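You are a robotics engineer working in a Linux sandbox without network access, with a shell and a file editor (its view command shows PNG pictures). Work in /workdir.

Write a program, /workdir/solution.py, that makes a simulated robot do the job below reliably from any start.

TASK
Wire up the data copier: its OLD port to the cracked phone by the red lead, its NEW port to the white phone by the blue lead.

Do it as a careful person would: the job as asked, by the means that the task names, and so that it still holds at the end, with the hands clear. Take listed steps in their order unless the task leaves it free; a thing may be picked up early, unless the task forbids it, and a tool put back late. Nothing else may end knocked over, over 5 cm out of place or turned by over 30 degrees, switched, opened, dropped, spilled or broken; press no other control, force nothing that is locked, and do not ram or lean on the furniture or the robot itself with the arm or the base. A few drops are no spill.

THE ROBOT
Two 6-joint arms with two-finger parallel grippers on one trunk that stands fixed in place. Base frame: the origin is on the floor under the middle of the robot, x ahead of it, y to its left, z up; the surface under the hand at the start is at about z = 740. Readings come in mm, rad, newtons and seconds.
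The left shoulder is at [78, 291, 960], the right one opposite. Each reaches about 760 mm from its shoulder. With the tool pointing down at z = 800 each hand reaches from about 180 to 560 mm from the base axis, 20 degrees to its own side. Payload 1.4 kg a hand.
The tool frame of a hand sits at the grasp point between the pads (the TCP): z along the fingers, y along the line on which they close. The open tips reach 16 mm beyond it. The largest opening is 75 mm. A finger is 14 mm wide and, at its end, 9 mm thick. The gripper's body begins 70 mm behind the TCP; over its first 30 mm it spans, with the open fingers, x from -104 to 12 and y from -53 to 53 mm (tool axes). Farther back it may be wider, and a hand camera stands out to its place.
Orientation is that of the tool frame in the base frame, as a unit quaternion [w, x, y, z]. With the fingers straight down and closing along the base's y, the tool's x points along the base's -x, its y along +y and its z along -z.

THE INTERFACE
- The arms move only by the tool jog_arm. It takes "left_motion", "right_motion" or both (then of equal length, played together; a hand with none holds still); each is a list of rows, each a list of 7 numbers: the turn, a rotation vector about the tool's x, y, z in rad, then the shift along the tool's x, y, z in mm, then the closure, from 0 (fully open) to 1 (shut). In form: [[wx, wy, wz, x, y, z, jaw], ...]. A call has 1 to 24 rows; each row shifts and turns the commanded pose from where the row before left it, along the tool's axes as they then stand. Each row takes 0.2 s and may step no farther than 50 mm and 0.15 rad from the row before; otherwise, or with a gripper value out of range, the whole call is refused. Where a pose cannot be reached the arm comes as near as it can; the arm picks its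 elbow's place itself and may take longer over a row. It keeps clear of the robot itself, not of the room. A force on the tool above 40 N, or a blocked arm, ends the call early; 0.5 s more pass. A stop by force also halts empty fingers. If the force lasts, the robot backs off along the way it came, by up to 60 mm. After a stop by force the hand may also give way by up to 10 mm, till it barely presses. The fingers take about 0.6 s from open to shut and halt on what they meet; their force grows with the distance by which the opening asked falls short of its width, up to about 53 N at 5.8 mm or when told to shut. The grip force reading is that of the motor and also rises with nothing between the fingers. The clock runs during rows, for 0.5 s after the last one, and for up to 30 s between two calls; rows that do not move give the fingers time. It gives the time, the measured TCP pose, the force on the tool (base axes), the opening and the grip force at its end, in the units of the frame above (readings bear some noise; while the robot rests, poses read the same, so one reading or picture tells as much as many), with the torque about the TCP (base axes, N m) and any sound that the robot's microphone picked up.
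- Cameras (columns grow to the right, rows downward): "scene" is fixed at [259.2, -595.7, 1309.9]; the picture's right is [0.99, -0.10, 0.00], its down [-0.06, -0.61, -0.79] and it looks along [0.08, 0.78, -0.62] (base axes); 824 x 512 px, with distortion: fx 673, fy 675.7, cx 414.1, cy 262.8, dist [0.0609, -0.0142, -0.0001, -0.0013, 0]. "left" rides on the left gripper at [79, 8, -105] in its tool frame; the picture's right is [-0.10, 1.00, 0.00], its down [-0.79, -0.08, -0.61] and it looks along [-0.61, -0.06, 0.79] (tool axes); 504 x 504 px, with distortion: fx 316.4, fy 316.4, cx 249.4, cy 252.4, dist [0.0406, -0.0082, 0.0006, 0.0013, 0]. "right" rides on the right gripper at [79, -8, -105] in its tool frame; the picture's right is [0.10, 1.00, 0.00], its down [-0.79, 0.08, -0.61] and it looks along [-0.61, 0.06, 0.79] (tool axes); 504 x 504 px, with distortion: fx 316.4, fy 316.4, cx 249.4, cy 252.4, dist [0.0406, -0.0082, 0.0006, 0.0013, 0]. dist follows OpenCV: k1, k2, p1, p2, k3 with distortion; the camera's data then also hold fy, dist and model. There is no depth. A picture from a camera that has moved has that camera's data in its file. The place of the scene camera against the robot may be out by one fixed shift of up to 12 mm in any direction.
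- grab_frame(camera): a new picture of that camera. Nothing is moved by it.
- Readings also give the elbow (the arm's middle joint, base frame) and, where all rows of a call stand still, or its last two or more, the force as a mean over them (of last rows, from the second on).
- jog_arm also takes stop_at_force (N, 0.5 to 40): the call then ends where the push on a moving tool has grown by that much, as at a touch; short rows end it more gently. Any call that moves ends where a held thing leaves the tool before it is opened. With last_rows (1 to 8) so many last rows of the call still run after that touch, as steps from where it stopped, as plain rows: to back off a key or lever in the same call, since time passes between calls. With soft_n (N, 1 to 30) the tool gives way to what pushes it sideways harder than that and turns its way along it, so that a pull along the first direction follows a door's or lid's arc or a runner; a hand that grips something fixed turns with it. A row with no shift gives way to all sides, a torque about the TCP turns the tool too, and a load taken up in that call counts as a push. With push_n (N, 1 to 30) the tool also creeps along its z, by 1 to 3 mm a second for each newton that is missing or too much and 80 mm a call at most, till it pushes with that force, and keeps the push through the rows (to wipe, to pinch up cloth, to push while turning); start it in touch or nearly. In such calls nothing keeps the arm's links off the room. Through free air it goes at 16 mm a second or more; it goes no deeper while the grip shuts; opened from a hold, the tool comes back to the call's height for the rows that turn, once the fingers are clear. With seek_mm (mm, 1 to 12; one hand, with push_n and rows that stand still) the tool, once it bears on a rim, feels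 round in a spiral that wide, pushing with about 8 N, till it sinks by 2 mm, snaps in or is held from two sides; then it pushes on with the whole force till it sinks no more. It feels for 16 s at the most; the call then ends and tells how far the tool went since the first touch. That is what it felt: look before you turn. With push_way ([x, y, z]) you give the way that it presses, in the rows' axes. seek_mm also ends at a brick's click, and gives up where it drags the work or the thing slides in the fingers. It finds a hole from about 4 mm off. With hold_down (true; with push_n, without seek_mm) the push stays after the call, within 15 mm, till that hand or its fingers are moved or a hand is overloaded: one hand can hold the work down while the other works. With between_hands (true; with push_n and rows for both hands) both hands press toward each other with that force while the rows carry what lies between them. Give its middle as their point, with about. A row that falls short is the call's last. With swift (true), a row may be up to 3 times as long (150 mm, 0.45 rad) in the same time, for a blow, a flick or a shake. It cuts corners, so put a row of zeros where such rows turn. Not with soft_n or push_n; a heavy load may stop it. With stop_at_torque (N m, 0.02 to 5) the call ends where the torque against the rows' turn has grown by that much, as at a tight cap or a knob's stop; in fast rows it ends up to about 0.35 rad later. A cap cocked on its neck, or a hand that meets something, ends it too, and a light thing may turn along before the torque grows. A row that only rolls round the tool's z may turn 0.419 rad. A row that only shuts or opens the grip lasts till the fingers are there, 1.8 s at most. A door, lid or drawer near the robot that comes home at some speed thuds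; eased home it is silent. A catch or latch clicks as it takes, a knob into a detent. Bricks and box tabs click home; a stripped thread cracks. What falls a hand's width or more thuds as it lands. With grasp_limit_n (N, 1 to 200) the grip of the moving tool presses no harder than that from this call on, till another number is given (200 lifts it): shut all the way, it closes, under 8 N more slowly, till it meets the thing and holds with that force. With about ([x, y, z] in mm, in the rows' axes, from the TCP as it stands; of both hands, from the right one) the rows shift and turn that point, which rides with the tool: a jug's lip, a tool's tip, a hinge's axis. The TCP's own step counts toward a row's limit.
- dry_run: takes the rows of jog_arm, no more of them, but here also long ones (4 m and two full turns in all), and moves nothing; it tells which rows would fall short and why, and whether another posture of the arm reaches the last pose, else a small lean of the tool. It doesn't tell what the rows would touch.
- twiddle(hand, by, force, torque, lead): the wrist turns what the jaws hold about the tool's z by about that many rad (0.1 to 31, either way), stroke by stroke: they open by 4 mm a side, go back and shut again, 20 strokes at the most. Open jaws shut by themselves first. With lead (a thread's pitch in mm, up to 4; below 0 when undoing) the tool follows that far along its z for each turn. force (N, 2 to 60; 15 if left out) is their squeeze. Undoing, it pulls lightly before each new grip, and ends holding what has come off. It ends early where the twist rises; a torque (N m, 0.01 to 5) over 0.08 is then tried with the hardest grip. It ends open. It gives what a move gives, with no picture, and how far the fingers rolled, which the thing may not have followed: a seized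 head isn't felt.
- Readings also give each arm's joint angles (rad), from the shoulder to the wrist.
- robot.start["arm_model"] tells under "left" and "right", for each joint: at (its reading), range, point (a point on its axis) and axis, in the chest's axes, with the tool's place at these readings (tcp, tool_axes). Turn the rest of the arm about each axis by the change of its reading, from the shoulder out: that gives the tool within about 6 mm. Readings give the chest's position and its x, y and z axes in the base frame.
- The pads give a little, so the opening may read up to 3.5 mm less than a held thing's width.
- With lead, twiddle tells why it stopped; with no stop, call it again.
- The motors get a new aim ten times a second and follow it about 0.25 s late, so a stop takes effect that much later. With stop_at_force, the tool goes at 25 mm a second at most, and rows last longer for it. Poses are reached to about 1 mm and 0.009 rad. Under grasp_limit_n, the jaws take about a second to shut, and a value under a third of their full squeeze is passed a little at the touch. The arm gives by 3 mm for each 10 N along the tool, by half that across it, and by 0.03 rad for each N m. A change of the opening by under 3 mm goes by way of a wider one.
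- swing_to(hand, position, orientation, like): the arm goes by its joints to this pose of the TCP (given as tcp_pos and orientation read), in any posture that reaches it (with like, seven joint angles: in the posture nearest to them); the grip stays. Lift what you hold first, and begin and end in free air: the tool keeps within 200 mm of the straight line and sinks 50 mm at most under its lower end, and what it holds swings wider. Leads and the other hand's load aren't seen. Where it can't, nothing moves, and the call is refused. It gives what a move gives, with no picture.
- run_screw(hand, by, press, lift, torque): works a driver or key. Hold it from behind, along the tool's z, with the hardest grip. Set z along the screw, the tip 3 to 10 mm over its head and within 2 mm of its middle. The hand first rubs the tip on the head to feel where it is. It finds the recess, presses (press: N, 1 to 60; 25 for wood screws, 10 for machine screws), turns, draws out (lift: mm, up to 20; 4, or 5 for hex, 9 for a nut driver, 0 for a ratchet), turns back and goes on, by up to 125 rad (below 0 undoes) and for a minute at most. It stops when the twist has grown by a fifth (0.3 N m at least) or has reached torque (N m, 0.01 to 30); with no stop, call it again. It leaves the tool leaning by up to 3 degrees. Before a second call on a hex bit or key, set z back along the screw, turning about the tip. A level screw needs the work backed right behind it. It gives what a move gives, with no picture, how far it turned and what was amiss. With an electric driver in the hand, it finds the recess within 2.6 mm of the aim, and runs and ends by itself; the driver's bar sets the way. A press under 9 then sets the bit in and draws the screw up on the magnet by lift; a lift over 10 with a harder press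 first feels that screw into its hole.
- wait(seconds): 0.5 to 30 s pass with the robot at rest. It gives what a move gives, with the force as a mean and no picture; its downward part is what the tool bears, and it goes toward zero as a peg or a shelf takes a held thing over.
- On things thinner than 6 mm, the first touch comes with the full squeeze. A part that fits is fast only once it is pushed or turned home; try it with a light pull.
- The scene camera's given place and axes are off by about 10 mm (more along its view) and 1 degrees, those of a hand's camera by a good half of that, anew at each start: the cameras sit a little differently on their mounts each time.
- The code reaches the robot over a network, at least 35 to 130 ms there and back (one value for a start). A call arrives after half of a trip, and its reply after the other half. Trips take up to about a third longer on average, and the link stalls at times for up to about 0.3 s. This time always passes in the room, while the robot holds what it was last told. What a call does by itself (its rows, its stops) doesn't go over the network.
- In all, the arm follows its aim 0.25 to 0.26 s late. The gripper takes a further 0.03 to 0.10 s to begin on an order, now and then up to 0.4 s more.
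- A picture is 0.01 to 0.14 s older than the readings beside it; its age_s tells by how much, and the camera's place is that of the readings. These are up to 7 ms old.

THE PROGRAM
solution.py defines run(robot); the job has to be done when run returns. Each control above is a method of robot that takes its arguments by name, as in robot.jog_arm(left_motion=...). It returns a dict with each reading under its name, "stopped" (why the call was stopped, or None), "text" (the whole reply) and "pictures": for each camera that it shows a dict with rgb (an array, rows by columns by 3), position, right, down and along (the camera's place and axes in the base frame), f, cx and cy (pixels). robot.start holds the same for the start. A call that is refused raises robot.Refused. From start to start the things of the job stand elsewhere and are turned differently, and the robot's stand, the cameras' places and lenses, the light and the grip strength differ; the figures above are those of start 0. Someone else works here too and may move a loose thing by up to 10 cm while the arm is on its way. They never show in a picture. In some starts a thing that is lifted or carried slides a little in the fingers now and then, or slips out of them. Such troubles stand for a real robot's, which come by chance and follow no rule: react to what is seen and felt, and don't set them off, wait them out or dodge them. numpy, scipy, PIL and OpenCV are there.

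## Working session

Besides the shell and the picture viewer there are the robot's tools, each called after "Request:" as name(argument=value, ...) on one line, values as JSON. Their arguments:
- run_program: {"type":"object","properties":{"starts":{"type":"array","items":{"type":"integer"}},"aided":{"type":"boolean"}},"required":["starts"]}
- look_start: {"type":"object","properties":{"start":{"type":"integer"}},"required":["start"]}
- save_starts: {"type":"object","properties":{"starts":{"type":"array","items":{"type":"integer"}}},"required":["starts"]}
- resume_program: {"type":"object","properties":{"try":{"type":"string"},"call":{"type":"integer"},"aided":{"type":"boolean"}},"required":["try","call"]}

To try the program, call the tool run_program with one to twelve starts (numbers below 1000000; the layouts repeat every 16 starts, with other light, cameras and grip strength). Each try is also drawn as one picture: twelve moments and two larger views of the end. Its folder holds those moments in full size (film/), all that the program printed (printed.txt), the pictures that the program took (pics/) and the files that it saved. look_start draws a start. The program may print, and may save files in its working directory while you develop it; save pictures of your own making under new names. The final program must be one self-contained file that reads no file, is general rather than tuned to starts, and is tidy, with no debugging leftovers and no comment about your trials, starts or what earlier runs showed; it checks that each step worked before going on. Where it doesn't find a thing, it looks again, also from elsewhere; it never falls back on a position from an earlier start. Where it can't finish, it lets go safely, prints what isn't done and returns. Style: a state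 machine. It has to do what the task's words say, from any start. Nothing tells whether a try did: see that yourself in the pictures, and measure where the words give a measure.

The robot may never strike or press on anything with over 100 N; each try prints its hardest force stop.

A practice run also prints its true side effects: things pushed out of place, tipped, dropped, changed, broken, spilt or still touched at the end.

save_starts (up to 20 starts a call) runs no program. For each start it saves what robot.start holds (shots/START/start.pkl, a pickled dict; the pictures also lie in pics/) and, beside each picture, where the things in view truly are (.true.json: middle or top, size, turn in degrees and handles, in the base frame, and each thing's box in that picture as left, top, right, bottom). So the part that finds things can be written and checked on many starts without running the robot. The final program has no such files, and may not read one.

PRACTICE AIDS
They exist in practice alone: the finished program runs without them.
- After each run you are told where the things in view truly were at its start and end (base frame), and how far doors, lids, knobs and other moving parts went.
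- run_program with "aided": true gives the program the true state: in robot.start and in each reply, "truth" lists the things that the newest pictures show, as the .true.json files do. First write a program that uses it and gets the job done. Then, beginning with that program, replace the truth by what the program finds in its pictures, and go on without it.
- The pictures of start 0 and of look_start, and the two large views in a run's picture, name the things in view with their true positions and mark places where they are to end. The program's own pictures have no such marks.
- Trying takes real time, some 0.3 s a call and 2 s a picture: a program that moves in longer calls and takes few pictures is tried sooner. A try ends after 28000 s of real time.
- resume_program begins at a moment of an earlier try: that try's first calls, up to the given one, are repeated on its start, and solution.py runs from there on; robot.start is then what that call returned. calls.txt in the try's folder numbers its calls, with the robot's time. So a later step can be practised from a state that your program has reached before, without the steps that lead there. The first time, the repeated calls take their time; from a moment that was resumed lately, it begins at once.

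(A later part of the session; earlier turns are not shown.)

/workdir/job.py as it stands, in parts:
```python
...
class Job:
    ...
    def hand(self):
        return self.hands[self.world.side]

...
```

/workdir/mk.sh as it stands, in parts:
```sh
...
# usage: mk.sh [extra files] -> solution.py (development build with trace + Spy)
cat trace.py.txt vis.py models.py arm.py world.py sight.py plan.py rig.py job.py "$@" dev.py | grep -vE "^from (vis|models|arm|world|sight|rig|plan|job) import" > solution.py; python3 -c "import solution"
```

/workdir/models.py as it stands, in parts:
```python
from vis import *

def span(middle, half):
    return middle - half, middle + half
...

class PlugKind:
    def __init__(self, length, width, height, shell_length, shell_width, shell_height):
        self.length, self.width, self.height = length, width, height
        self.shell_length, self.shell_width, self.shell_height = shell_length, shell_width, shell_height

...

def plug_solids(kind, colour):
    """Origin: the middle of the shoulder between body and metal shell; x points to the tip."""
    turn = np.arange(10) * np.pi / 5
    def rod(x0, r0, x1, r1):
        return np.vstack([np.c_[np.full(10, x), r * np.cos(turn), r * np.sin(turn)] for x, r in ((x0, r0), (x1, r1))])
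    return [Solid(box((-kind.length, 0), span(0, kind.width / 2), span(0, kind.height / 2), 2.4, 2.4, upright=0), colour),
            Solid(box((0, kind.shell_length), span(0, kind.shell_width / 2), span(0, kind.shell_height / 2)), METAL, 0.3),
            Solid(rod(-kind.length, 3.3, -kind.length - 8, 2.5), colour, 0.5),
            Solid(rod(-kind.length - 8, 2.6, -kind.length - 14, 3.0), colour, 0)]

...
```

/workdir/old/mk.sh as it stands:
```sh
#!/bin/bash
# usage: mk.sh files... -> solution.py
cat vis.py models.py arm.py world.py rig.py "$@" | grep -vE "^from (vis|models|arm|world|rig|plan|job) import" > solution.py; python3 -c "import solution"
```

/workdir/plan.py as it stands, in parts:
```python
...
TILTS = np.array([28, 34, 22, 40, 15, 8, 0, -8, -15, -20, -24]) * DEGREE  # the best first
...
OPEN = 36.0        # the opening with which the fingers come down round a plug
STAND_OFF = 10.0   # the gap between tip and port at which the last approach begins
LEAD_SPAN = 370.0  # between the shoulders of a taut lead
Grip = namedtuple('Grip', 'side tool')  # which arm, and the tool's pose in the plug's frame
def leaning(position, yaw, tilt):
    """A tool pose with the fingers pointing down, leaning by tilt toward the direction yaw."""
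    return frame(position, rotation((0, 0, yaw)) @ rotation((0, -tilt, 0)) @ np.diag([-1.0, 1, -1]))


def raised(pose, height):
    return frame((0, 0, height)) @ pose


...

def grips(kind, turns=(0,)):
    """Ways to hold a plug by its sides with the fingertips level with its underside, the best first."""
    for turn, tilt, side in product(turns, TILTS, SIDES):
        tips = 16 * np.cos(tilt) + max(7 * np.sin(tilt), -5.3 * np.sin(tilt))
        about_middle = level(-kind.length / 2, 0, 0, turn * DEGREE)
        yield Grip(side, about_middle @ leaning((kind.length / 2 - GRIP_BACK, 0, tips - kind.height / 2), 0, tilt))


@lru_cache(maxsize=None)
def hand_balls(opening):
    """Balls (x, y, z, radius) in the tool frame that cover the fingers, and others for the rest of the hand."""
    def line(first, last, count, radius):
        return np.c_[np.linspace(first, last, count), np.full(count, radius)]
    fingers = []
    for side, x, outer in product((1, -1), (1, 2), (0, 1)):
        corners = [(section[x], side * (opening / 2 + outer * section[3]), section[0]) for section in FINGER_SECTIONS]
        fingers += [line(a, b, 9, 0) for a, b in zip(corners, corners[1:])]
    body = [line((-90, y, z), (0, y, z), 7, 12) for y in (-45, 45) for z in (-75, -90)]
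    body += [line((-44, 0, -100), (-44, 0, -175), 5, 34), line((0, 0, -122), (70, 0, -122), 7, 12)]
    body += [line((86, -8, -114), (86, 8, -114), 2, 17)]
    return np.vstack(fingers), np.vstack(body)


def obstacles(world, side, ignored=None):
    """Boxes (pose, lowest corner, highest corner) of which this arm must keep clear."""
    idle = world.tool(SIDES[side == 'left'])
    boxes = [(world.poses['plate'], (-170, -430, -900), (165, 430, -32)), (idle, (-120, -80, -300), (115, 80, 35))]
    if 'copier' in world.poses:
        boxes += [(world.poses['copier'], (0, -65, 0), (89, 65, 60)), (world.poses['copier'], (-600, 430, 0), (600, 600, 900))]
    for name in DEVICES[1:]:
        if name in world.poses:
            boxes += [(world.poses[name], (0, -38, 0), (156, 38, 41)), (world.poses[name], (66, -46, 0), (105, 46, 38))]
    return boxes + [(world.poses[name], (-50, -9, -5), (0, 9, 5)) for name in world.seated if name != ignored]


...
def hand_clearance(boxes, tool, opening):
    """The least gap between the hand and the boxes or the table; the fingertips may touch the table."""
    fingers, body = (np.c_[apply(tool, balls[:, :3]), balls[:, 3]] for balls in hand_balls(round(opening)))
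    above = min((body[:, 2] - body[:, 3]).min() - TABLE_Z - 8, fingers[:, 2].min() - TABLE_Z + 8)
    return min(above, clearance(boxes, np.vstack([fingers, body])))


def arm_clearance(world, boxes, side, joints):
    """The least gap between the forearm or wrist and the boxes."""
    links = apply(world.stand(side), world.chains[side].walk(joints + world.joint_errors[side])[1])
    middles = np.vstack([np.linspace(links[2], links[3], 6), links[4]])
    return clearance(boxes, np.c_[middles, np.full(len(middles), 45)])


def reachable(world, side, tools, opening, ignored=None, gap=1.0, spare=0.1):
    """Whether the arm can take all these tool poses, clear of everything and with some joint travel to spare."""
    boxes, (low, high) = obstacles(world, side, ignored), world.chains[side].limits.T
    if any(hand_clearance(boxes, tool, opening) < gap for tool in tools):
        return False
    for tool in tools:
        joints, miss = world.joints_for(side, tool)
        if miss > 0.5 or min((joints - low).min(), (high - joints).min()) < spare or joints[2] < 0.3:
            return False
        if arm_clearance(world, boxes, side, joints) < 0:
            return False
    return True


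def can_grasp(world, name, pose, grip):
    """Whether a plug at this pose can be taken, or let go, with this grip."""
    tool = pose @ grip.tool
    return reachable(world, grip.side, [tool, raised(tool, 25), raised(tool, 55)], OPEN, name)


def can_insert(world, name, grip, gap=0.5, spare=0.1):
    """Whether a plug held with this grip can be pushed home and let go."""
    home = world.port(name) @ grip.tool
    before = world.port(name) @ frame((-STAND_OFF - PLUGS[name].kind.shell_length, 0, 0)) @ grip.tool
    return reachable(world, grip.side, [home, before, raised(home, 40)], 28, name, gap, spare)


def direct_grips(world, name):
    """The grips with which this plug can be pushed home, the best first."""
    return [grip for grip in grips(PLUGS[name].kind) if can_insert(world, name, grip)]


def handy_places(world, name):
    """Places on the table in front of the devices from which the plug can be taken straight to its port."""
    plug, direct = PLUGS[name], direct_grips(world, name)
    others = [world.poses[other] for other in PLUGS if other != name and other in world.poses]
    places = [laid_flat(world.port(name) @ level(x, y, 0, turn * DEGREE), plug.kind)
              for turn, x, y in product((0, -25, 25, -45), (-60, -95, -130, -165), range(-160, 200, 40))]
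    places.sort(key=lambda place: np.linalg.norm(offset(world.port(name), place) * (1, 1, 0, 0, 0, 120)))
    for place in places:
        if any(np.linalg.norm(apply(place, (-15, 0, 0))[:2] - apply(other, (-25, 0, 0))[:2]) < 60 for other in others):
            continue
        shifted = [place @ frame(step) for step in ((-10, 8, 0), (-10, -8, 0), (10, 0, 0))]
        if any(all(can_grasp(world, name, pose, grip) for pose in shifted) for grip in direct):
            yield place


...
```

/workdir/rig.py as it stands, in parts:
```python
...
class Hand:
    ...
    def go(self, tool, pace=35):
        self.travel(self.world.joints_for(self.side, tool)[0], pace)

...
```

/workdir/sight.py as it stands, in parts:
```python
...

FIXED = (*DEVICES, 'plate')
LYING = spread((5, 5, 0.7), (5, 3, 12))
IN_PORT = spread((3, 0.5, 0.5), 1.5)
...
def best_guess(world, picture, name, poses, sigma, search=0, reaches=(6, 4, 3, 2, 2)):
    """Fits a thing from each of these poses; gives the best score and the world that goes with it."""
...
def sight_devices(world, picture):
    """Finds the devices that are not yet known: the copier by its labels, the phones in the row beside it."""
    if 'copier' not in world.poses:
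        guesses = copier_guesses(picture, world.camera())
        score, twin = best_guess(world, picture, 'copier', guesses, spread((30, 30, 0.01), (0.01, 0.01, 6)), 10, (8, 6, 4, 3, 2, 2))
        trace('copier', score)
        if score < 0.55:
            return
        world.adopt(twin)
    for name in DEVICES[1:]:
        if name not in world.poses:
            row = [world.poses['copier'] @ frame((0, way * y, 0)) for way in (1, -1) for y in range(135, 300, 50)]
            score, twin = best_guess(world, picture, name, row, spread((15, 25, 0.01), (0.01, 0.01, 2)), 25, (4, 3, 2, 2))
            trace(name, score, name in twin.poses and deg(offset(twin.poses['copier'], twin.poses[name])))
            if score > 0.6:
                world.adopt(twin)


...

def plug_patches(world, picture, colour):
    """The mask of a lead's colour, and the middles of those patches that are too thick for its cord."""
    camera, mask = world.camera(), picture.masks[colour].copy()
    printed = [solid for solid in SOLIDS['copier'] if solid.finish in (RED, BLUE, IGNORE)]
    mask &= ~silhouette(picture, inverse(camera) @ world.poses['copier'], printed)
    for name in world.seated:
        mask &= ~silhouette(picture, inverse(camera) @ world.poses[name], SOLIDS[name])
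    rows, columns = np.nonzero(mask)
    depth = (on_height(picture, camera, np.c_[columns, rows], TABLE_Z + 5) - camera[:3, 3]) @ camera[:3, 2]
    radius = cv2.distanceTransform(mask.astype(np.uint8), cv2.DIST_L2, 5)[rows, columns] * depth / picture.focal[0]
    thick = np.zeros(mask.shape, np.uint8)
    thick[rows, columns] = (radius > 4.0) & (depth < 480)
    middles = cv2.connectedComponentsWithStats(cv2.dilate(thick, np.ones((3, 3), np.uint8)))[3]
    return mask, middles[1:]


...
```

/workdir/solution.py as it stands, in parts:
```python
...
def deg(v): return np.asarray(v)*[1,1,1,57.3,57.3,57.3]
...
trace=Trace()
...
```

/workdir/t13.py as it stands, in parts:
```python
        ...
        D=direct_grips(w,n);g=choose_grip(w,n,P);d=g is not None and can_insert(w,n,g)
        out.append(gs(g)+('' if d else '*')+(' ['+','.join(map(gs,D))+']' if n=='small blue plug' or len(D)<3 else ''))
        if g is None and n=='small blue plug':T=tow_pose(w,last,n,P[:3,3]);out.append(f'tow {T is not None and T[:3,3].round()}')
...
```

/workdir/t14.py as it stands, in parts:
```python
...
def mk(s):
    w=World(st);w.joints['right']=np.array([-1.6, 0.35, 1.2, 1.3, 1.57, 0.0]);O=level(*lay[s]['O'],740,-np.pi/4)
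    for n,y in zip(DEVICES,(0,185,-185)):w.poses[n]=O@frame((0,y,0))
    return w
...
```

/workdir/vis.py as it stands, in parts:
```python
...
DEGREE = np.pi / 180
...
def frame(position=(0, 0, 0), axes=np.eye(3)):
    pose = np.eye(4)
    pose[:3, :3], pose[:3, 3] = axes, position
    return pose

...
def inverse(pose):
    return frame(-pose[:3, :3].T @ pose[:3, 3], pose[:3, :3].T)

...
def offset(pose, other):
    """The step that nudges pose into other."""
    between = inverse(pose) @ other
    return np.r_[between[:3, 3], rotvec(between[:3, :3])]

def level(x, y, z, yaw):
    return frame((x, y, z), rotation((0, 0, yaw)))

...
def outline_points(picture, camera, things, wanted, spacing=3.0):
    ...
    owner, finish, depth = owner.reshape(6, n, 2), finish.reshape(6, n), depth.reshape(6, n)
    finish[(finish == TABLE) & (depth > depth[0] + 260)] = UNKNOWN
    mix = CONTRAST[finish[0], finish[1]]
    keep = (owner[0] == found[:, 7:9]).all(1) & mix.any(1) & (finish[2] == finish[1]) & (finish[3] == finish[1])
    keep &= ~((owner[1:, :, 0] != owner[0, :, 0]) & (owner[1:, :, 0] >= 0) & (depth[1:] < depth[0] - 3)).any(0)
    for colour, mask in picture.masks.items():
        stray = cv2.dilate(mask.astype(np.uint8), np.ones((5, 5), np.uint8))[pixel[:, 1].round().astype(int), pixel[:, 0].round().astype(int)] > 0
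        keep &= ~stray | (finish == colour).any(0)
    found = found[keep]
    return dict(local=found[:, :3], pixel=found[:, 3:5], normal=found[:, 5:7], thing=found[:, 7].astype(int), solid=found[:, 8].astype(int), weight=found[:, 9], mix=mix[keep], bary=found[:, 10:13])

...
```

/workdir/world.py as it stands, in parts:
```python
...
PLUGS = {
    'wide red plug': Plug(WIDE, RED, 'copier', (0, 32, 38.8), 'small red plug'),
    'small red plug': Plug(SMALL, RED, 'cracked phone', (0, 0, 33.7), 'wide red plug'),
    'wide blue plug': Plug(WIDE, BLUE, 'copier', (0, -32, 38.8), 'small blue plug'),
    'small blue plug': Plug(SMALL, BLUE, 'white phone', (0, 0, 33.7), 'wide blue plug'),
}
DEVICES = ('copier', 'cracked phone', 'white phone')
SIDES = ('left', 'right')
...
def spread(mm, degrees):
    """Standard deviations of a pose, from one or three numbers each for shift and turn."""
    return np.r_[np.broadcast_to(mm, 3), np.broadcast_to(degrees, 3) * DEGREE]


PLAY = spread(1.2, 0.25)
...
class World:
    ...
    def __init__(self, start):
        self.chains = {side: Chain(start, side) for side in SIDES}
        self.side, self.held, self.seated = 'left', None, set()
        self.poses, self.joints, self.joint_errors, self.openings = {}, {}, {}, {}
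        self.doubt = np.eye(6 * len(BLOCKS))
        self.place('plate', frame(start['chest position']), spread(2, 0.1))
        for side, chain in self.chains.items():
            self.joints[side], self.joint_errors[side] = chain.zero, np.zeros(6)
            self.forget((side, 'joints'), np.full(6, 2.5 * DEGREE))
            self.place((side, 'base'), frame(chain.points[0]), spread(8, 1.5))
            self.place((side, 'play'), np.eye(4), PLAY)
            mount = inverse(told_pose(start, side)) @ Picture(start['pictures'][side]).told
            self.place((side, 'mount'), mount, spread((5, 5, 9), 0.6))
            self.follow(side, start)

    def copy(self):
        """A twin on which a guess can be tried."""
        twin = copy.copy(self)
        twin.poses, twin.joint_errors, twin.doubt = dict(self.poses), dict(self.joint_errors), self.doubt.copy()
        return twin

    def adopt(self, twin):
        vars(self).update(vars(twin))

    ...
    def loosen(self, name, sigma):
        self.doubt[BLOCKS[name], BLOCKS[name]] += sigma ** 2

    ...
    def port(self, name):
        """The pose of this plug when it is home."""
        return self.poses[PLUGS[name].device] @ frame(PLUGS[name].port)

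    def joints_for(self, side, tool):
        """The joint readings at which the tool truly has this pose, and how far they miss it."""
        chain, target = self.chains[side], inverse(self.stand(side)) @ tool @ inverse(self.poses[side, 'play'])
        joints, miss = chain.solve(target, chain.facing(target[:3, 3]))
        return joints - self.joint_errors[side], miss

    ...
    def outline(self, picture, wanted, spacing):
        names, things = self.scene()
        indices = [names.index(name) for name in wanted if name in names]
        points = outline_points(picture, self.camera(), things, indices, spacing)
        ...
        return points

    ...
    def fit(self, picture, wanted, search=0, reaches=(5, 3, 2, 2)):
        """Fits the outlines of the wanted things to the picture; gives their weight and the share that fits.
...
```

View /workdir/tmp/a.png

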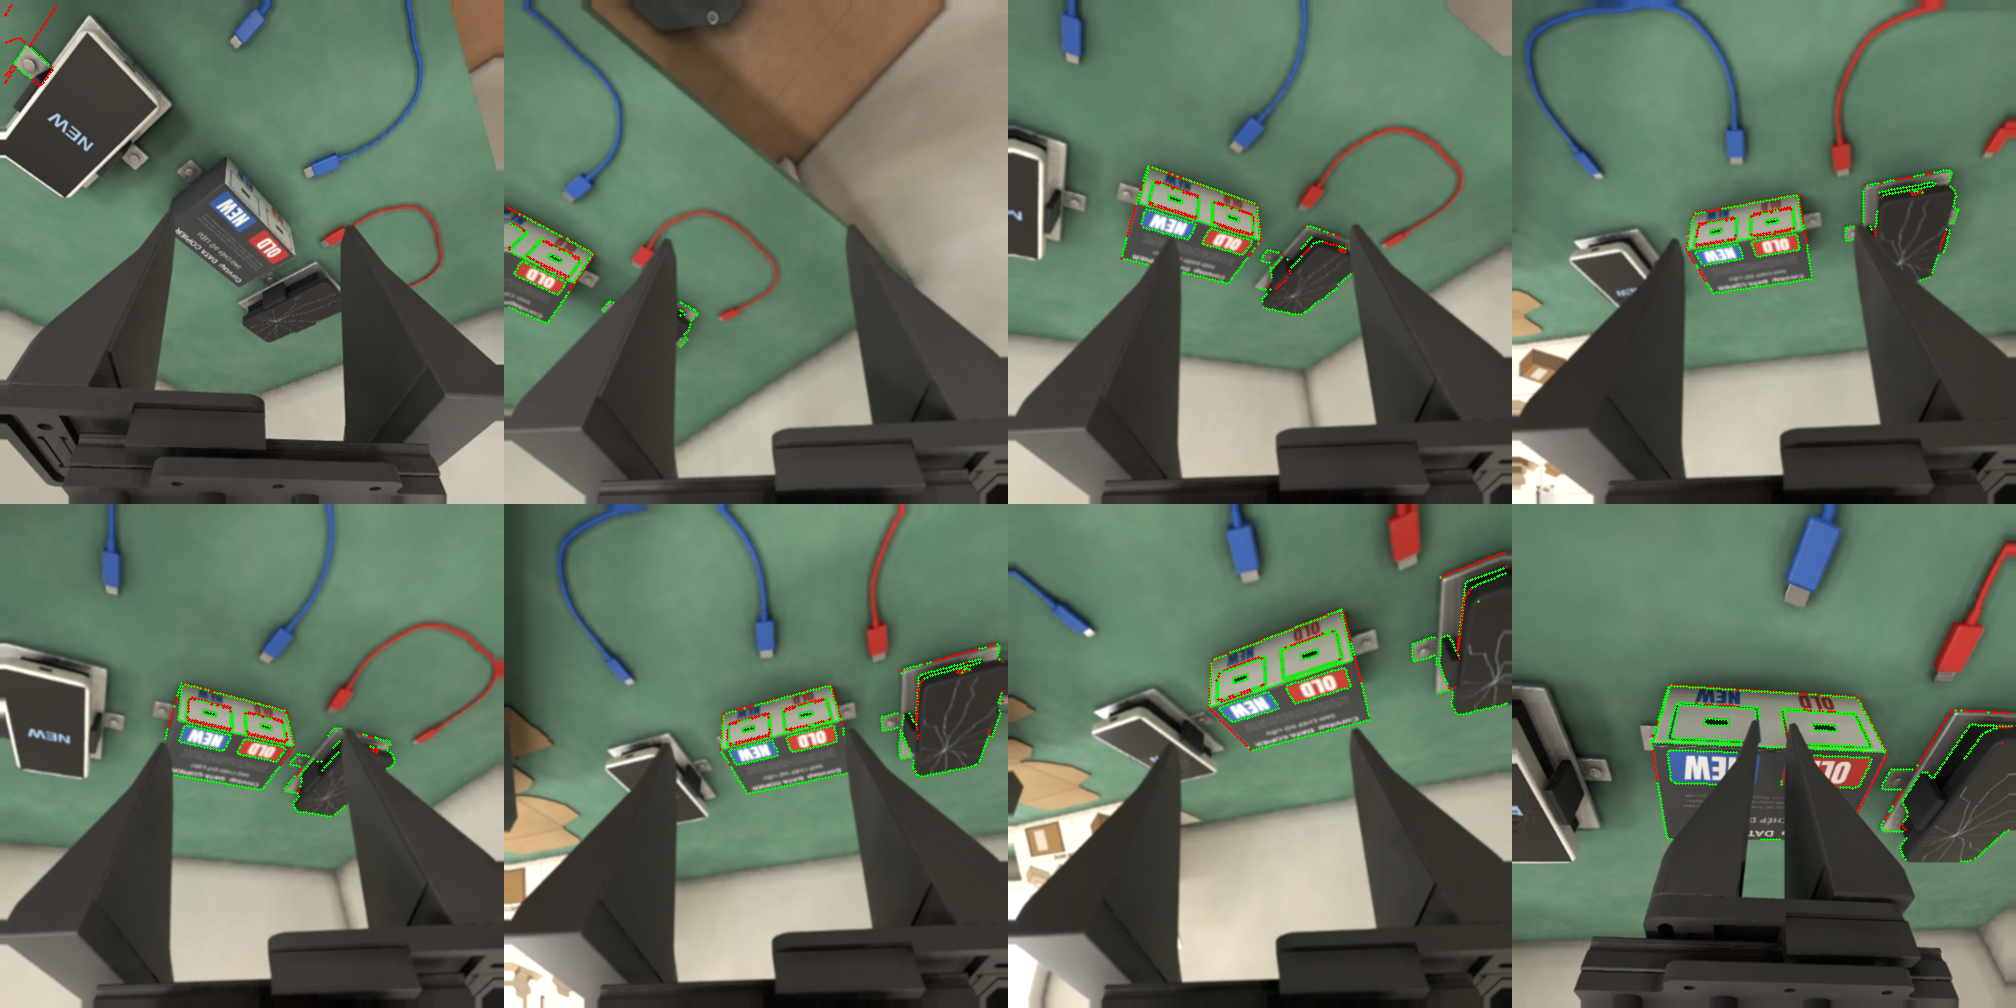

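```bash
cd /workdir && cp -r job.py plan.py sight.py rig.py old/ && python3 - <<'E'
def edit(f,*pairs):
    s=open(f).read()
    for a,b in pairs:
        assert a in s,(f,a)
        s=s.replace(a,b)
    open(f,'w').write(s)
def between(f,a,b,new):
    s=open(f).read();i=s.index(a);j=s.index(b,i) if b else len(s)
    open(f,'w').write(s[:i]+new+s[j:])

edit('vis.py',("    found = found[keep]\n","    found[(finish[4] != finish[1]) | (finish[5] != finish[0]), 9] *= 0.4\n    found = found[keep]\n"))
between('models.py','class PlugKind','def plug_solids','''PlugKind = namedtuple('PlugKind', 'length width height shell_length shell_width shell_height grip')
WIDE = PlugKind(30, 17, 9, 10, 12, 4.5, 21)
SMALL = PlugKind(26, 13, 8, 8, 8.3, 2.6, 11)

''')
edit('models.py',("from vis import *\n","from vis import *\nfrom collections import namedtuple\n"))
edit('world.py',("self.side, self.held, self.seated = 'left', None, set()","self.side, self.held, self.seated, self.last_tool = 'right', None, set(), None"))

edit('sight.py',("FIXED = (*DEVICES, 'plate')\n",""))
between('sight.py',"    for name in DEVICES[1:]:\n        if name not in world.poses:","def plug_patches",'''    for way in (1, -1):
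        row = [world.poses['copier'] @ frame((0, way * y, 0)) for y in range(135, 300, 50)]
        known = [name for name in DEVICES[1:] if name in world.poses]
        if any(way * offset(world.poses['copier'], world.poses[name])[1] > 0 for name in known):
            continue
        tried = {name: best_guess(world, picture, name, row, spread((15, 25, 0.01), (0.01, 0.01, 2)), 25, (4, 3, 2, 2))
                 for name in DEVICES[1:]}
        name = max(tried, key=lambda name: tried[name][0])
        trace(name, [round(t[0], 2) for t in tried.values()], name in tried[name][1].poses and deg(offset(tried[name][1].poses['copier'], tried[name][1].poses[name])))
        if name not in known and tried[name][0] > max(0.6, min(score for score, _ in tried.values()) + 0.1):
            world.adopt(tried[name][1])


def sight_plate(world, picture):
    """Measures where the edge of the arms' plate runs against the devices."""
    twin = world.copy()
    weight, share = twin.fit(picture, ['plate'], 35, (10, 5, 3, 2))
    trace('plate', weight, share, (inverse(world.poses['plate']) @ world.poses['copier'])[:2, 3], (inverse(twin.poses['plate']) @ twin.poses['copier'])[:2, 3])
    if weight > 5 and share > 0.6:
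        world.adopt(twin)


def register(world, picture):
    """Finds the camera's true pose from the devices; tells whether that worked.

    If the readings mislead, they are trusted less and less, and the pose at the last picture is tried as well.
    """
    play = world.side, 'play'
    for name in DEVICES:
        world.loosen(name, spread((0.15, 0.15, 0), (0, 0, 0.05)))
    points = world.outline(picture, DEVICES, 8.0)
    if points['weight'].sum() < 10:
        return False
    slopes = world.slopes(picture, points)
    guesses = [(surprise, world.tool()) for surprise in (0, 4, 10)]
    if world.last_tool is not None and np.linalg.norm(offset(world.last_tool, world.tool())) < 25:
        guesses.insert(2, (3, world.last_tool))
    for surprise, tool in guesses:
        twin = world.copy()
        twin.poses[play] = world.poses[play] @ inverse(world.tool()) @ tool
        twin.loosen(play, surprise * PLAY)
        doubt = np.sqrt(np.percentile(np.sum(slopes @ twin.doubt * slopes, axis=1), 80))
        search = np.clip(2.5 * doubt, 6, 90)
        weight, share = twin.fit(picture, DEVICES, search, (12, 8, 5, 3, 2, 2) if search > 20 else (5, 3, 2, 2))
        trace.fit = round(search), round(weight), round(share, 2)
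        if share > 0.62:
            world.adopt(twin)
            world.last_tool = world.tool()
            if surprise: trace('  surprise', surprise, trace.fit)
            return True
    trace('not registered', trace.fit)
    return False


''')

between('plan.py',"TILTS =","OPEN =",'''TILTS = (28, 34, 40, 22, 46, 15, 8, 4, 0, -8, -15, -22)  # of the fingers toward the plug's tip, the best first
CRAMPED = (-19, 33.5)  # tilt and place of the grip for a port so near that the camera must pass over the plate
# A finger's outline (x, z, thickness) as it meets things, which is bulkier than it looks.
FINGER_STEPS = [(7, -58, 25), (7, -12.5, 10), (7, 17, 9), (-7, 17, 9), (-7, 5.3, 10), (-31.3, 5.3, 10), (-31.3, -12.5, 16),
                (-49.5, -12.5, 16), (-49.5, -32, 25), (-104, -32, 25), (-104, -58, 25)]
APPROACH = ((-10, 0, 18), (-8, 0, 7), (-6, 0, 1), (-4, 0, 0))  # places of the tip before its port
''')
edit('plan.py',("STAND_OFF = 10.0   # the gap between tip and port at which the last approach begins\n",""))
between('plan.py',"def grips(","    body = [line((-90",'''def grips(kind, turns=(0,)):
    """Ways to hold a plug by its sides with the fingertips level with its underside, the best first."""
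    styles = [(tilt, kind.grip) for tilt in TILTS] + [CRAMPED]
    for turn, (tilt, back), side in product(turns, styles, SIDES):
        sine, cosine = np.sin(tilt * DEGREE), np.cos(tilt * DEGREE)
        tool = leaning((-back - 16 * sine, 0, 17 * cosine + 7 * abs(sine) - kind.height / 2), 0, tilt * DEGREE)
        yield Grip(side, level(-kind.length / 2, 0, 0, turn * DEGREE) @ frame((kind.length / 2, 0, 0)) @ tool)


@lru_cache(maxsize=None)
def hand_balls(opening):
    """Balls (x, y, z, radius) in the tool frame that cover the fingers, and others for the rest of the hand."""
    def line(first, last, count, radius):
        return np.c_[np.linspace(first, last, count), np.full(count, radius)]
    fingers = []
    for side, outer in product((1, -1), (0, 1)):
        corners = [(x, side * (opening / 2 + outer * thickness), z) for x, z, thickness in FINGER_STEPS]
        fingers += [line(a, b, 10, 0) for a, b in zip(corners, corners[1:])]
''')
edit('plan.py',("(165, 430, -32))","(160, 425, -40))"),("(0, -38, 0), (156, 38, 41))","(0, -38, 0), (156, 38, 40.7))"))
between('plan.py',"def reachable","def handy_places",'''def reachable(world, side, tools, opening, ignored=None, gap=1.0, spare=0.1):
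    """Whether the arm can take all these tool poses, clear of everything and with some joint travel to spare.

    A nearly straight elbow counts as lack of travel, since the arm can then neither reach on nor measure well.
    """
    boxes, (low, high) = obstacles(world, side, ignored), world.chains[side].limits.T
    if any(hand_clearance(boxes, tool, opening) < gap for tool in tools):
        return False
    for tool in tools:
        joints, miss = world.joints_for(side, tool)
        if miss > 0.5 or min((joints - low).min(), (high - joints).min(), (joints[2] - 0.2) / 3) < spare:
            return False
        if arm_clearance(world, boxes, side, joints) < 0:
            return False
    return True


def can_grasp(world, name, pose, grip, gap=4.0):
    """Whether a plug at this pose can be taken, or let go, with this grip."""
    tool = pose @ grip.tool
    return reachable(world, grip.side, [tool, raised(tool, 25), raised(tool, 55)], OPEN, name, gap)


def can_insert(world, name, grip, gap=0.0, spare=0.1):
    """Whether a plug held with this grip can be pushed home and let go."""
    home, shell = world.port(name) @ grip.tool, frame((-PLUGS[name].kind.shell_length, 0, 0))
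    way = [world.port(name) @ frame(place) @ shell @ grip.tool for place in APPROACH]
    return reachable(world, grip.side, [home, *way, raised(home, 40)], 28, name, gap, spare)


def direct_grips(world, name):
    """The grips with which this plug can be pushed home: first those with room to spare, then the tight ones."""
    ranked = []
    for grip in grips(PLUGS[name].kind):
        if can_insert(world, name, grip, -1.0):
            faults = [not can_insert(world, name, grip, gap, spare) for gap, spare in ((1, 0.1), (2.5, 0.1), (-1, 0.2))]
            ranked.append((sum(faults), grip))
    least = min((faults for faults, _ in ranked), default=0)
    return [grip for faults, grip in sorted(ranked, key=lambda entry: entry[0]) if faults <= least + 1]


''')
E
./mk.sh; sed -i "s|w=World(st);w.joints\['right'\]|w=World(st);w.side='left';w.joints['right']|" t13.py t14.py; sed -i "s|if n=='small blue plug' or len(D)<3 else ''|if 1 else ''|" t13.py; python3 t13.py
```

```text
0 l34 [l34,l40,l46,l28,r28] | l28 [l28,l34,l40,l46,l22] | l34 [l34,r34,l40,r40,l46,r46,l28,r28] | r-15* [l28,r28,l34,r34,l40,r40,r22,r15,r8,l22,l46,r46,r4] 11.9
1 l34 [l34,r34,l40,r40,l46,r46,l28,r28] | l46/25* [l34,l40,l46,l28] | l34 [l34,r34,l40,r40,l46,r46,l28,r28] | r8 [r28,r34,r40,r22,r15,r8,l40,l46,r46,r4] 12.3
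2 l34 [l34,r34,l40,r40,l46,r46,l28,r28] | l28 [l28,l34,l40,l22,l46] | l34 [l34,r34,l40,r40,l46,r46,l28,r28] | r-22/-25* [r8,r4,r0] 9.4
3 l34 [l34,r34,l40,r40,l46,r46,l28,r28] | l34 [l34,l40,l46,l28] | l34 [l34,r34,l40,r40,l46,r46,l28,r28] | r28/-45* [r28,r34,r40,r22,r15,r8,l40,r4] 11.0
4 l34 [l34,r34,l40,r40,l46,l28,r28] | l28 [l28,l34,l40,l22,l46] | r22/180* [l34,r34,l40,r40,l46,r46,l28,r28] | none* [r4,r8,r0] | tow False 8.6
5 l34 [l34,r34,l40,r40,l46,l28,r28] | l28 [l28,l34,l40,l22,l46] | l34 [l34,r34,l40,r40,l46,r46,l28,r28] | none* [r8,r4,r0] | tow [483. 143. 828.] 5.8
6 l34 [l34,r34,l40,r40,l46,r46,r28] | l34 [r28,l34,r34,l40,r40,r22,l46,r46,r15,r8,l28,r4] | l34 [l34,r34,l40,r40,l46,r46,r28] | none* [] | tow [486.  -1. 828.] 7.3
7 r34 [r34,l40,r40,l46,r46,r28,l34] | l40/25* [l46,l40] | r34 [r34,l40,r40,l46,r46,r28] | r4 [r28,r34,r40,r22,r46,r15,r8,r4] 8.9
8 l34 [l34,r34,l40,r40,l46,r46,l28,r28] | l28 [l28,r28,l34,l40,l22,l46,r22,l15,r15,r8] | l-8/-25* [l34,r34,l40,r40,l46,r46,l28,r28] | none* [] | tow [435. 102. 827.] 8.7
9 l34 [l34,r34,l40,r40,l46,r46,l28,r28] | l40 [l40,l46,l34] | l34 [l34,r34,l40,r40,l46,r46,l28,r28] | r28 [r28,r34,l40,r40,r22,l46,r46,r15,r8,l34,r4] 9.8
10 l34 [l34,l40,l46,l28,r28] | l28/25* [l34,l40,l46,l28] | l34 [l34,r34,l40,l46,l28,r28] | r-19* [l28,r28,l34,r34,l40,r40,l22,r22,l46,r46,r15,r8,r4] 12.9
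11 l34 [l34,l40,l46,l28,r28] | l34 [l34,l40,l46,l28] | l34 [l34,r34,l40,l46,l28,r28] | l28/-25* [l28,r28,l34,r34,l40,r40,l22,r22,l46,r46,r15,r8,r4] 10.6
12 l34 [l34,l40,l46,l28,r28] | l34 [l28,l34,l40,l46,l22] | l22* [l34,r34,l40,r40,l46,r46,l28,r28] | r15 [l28,r28,l34,r34,l40,r40,r22,r15,r8,l22,l46,r46,r4] 10.8
13 l34 [l34,r34,l40,r40,l46,l28,r28] | l28 [l28,l34,l40,l22,l46] | l34 [l34,r34,l40,r40,l46,r46,l28,r28] | l22/-25* [r8,r4,r0] 11.2
14 l34 [l34,l40,l46,l28,r28] | l34 [l34,l40,l46,l28] | l34 [l34,r34,l40,l46,l28,r28] | r8 [l28,r28,l34,r34,l40,r40,l22,r22,l46,r46,r15,r8,r4] 12.1
15 l34 [l34,r34,l40,r40,l46,r46,l28,r28] | l28 [l28,l34,l40,l22,l46] | l34 [l34,r34,l40,r40,l46,r46,l28,r28] | none* [r8,r4,r0] | tow [403. 167. 828.] 10.4
[[   0.     1.    -0.    49.9]
 [   1.    -0.    -0.3 -681.3]
 [  -0.3    0.    -1.  1029.7]]
```

```bash
cd /workdir; ls; cat mk.sh; wc -l *.py trace.py.txt
```

```text
arm.py
ba.py
ba2.py
cal0.py
calls.py
crops.py
dev.py
e1.py
e1r.py
e2r.py
e3r.py
exp.sh
explib.py
geo.py
job.py
mk.sh
models.py
mont.py
off.py
old
pics
plan.py
plot.py
rig.py
runs
shapes.py
shots
show.py
sight.py
solution.py
start0
t1.py
t10.py
t11.py
t12.py
t13.py
t14.py
t15.py
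t16.py
t17.py
t18.py
t19.py
t2.py
t20.py
t21.py
t22.py
t3.py
t4.py
t5.py
t6.py
t7.py
t8.py
t9.py
tmp
torq.py
trace.py.txt
vis.py
world.py
x1.py
x2.py
#!/bin/bash
# usage: mk.sh [extra files] -> solution.py (development build with trace + Spy)
cat trace.py.txt vis.py models.py arm.py world.py sight.py plan.py rig.py job.py "$@" dev.py | grep -vE "^from (vis|models|arm|world|sight|rig|plan|job) import" > solution.py; python3 -c "import solution"
    42 arm.py
    51 ba.py
    89 ba2.py
    19 cal0.py
    11 calls.py
    13 crops.py
    29 dev.py
    87 e1.py
    14 e1r.py
    22 e2r.py
    28 e3r.py
    36 explib.py
    13 geo.py
   313 job.py
    65 models.py
    14 mont.py
    23 off.py
   220 plan.py
    14 plot.py
    78 rig.py
    52 shapes.py
    17 show.py
   194 sight.py
  1365 solution.py
    16 t1.py
    15 t10.py
    13 t11.py
    20 t12.py
    18 t13.py
    19 t14.py
    10 t15.py
    12 t16.py
    14 t17.py
    21 t18.py
    14 t19.py
    25 t2.py
    15 t20.py
     9 t21.py
     9 t22.py
     8 t3.py
    23 t4.py
    21 t5.py
    11 t6.py
    31 t7.py
    13 t8.py
    14 t9.py
    17 torq.py
   213 vis.py
   194 world.py
    22 x1.py
    14 x2.py
    26 trace.py.txt
  3646 total
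```

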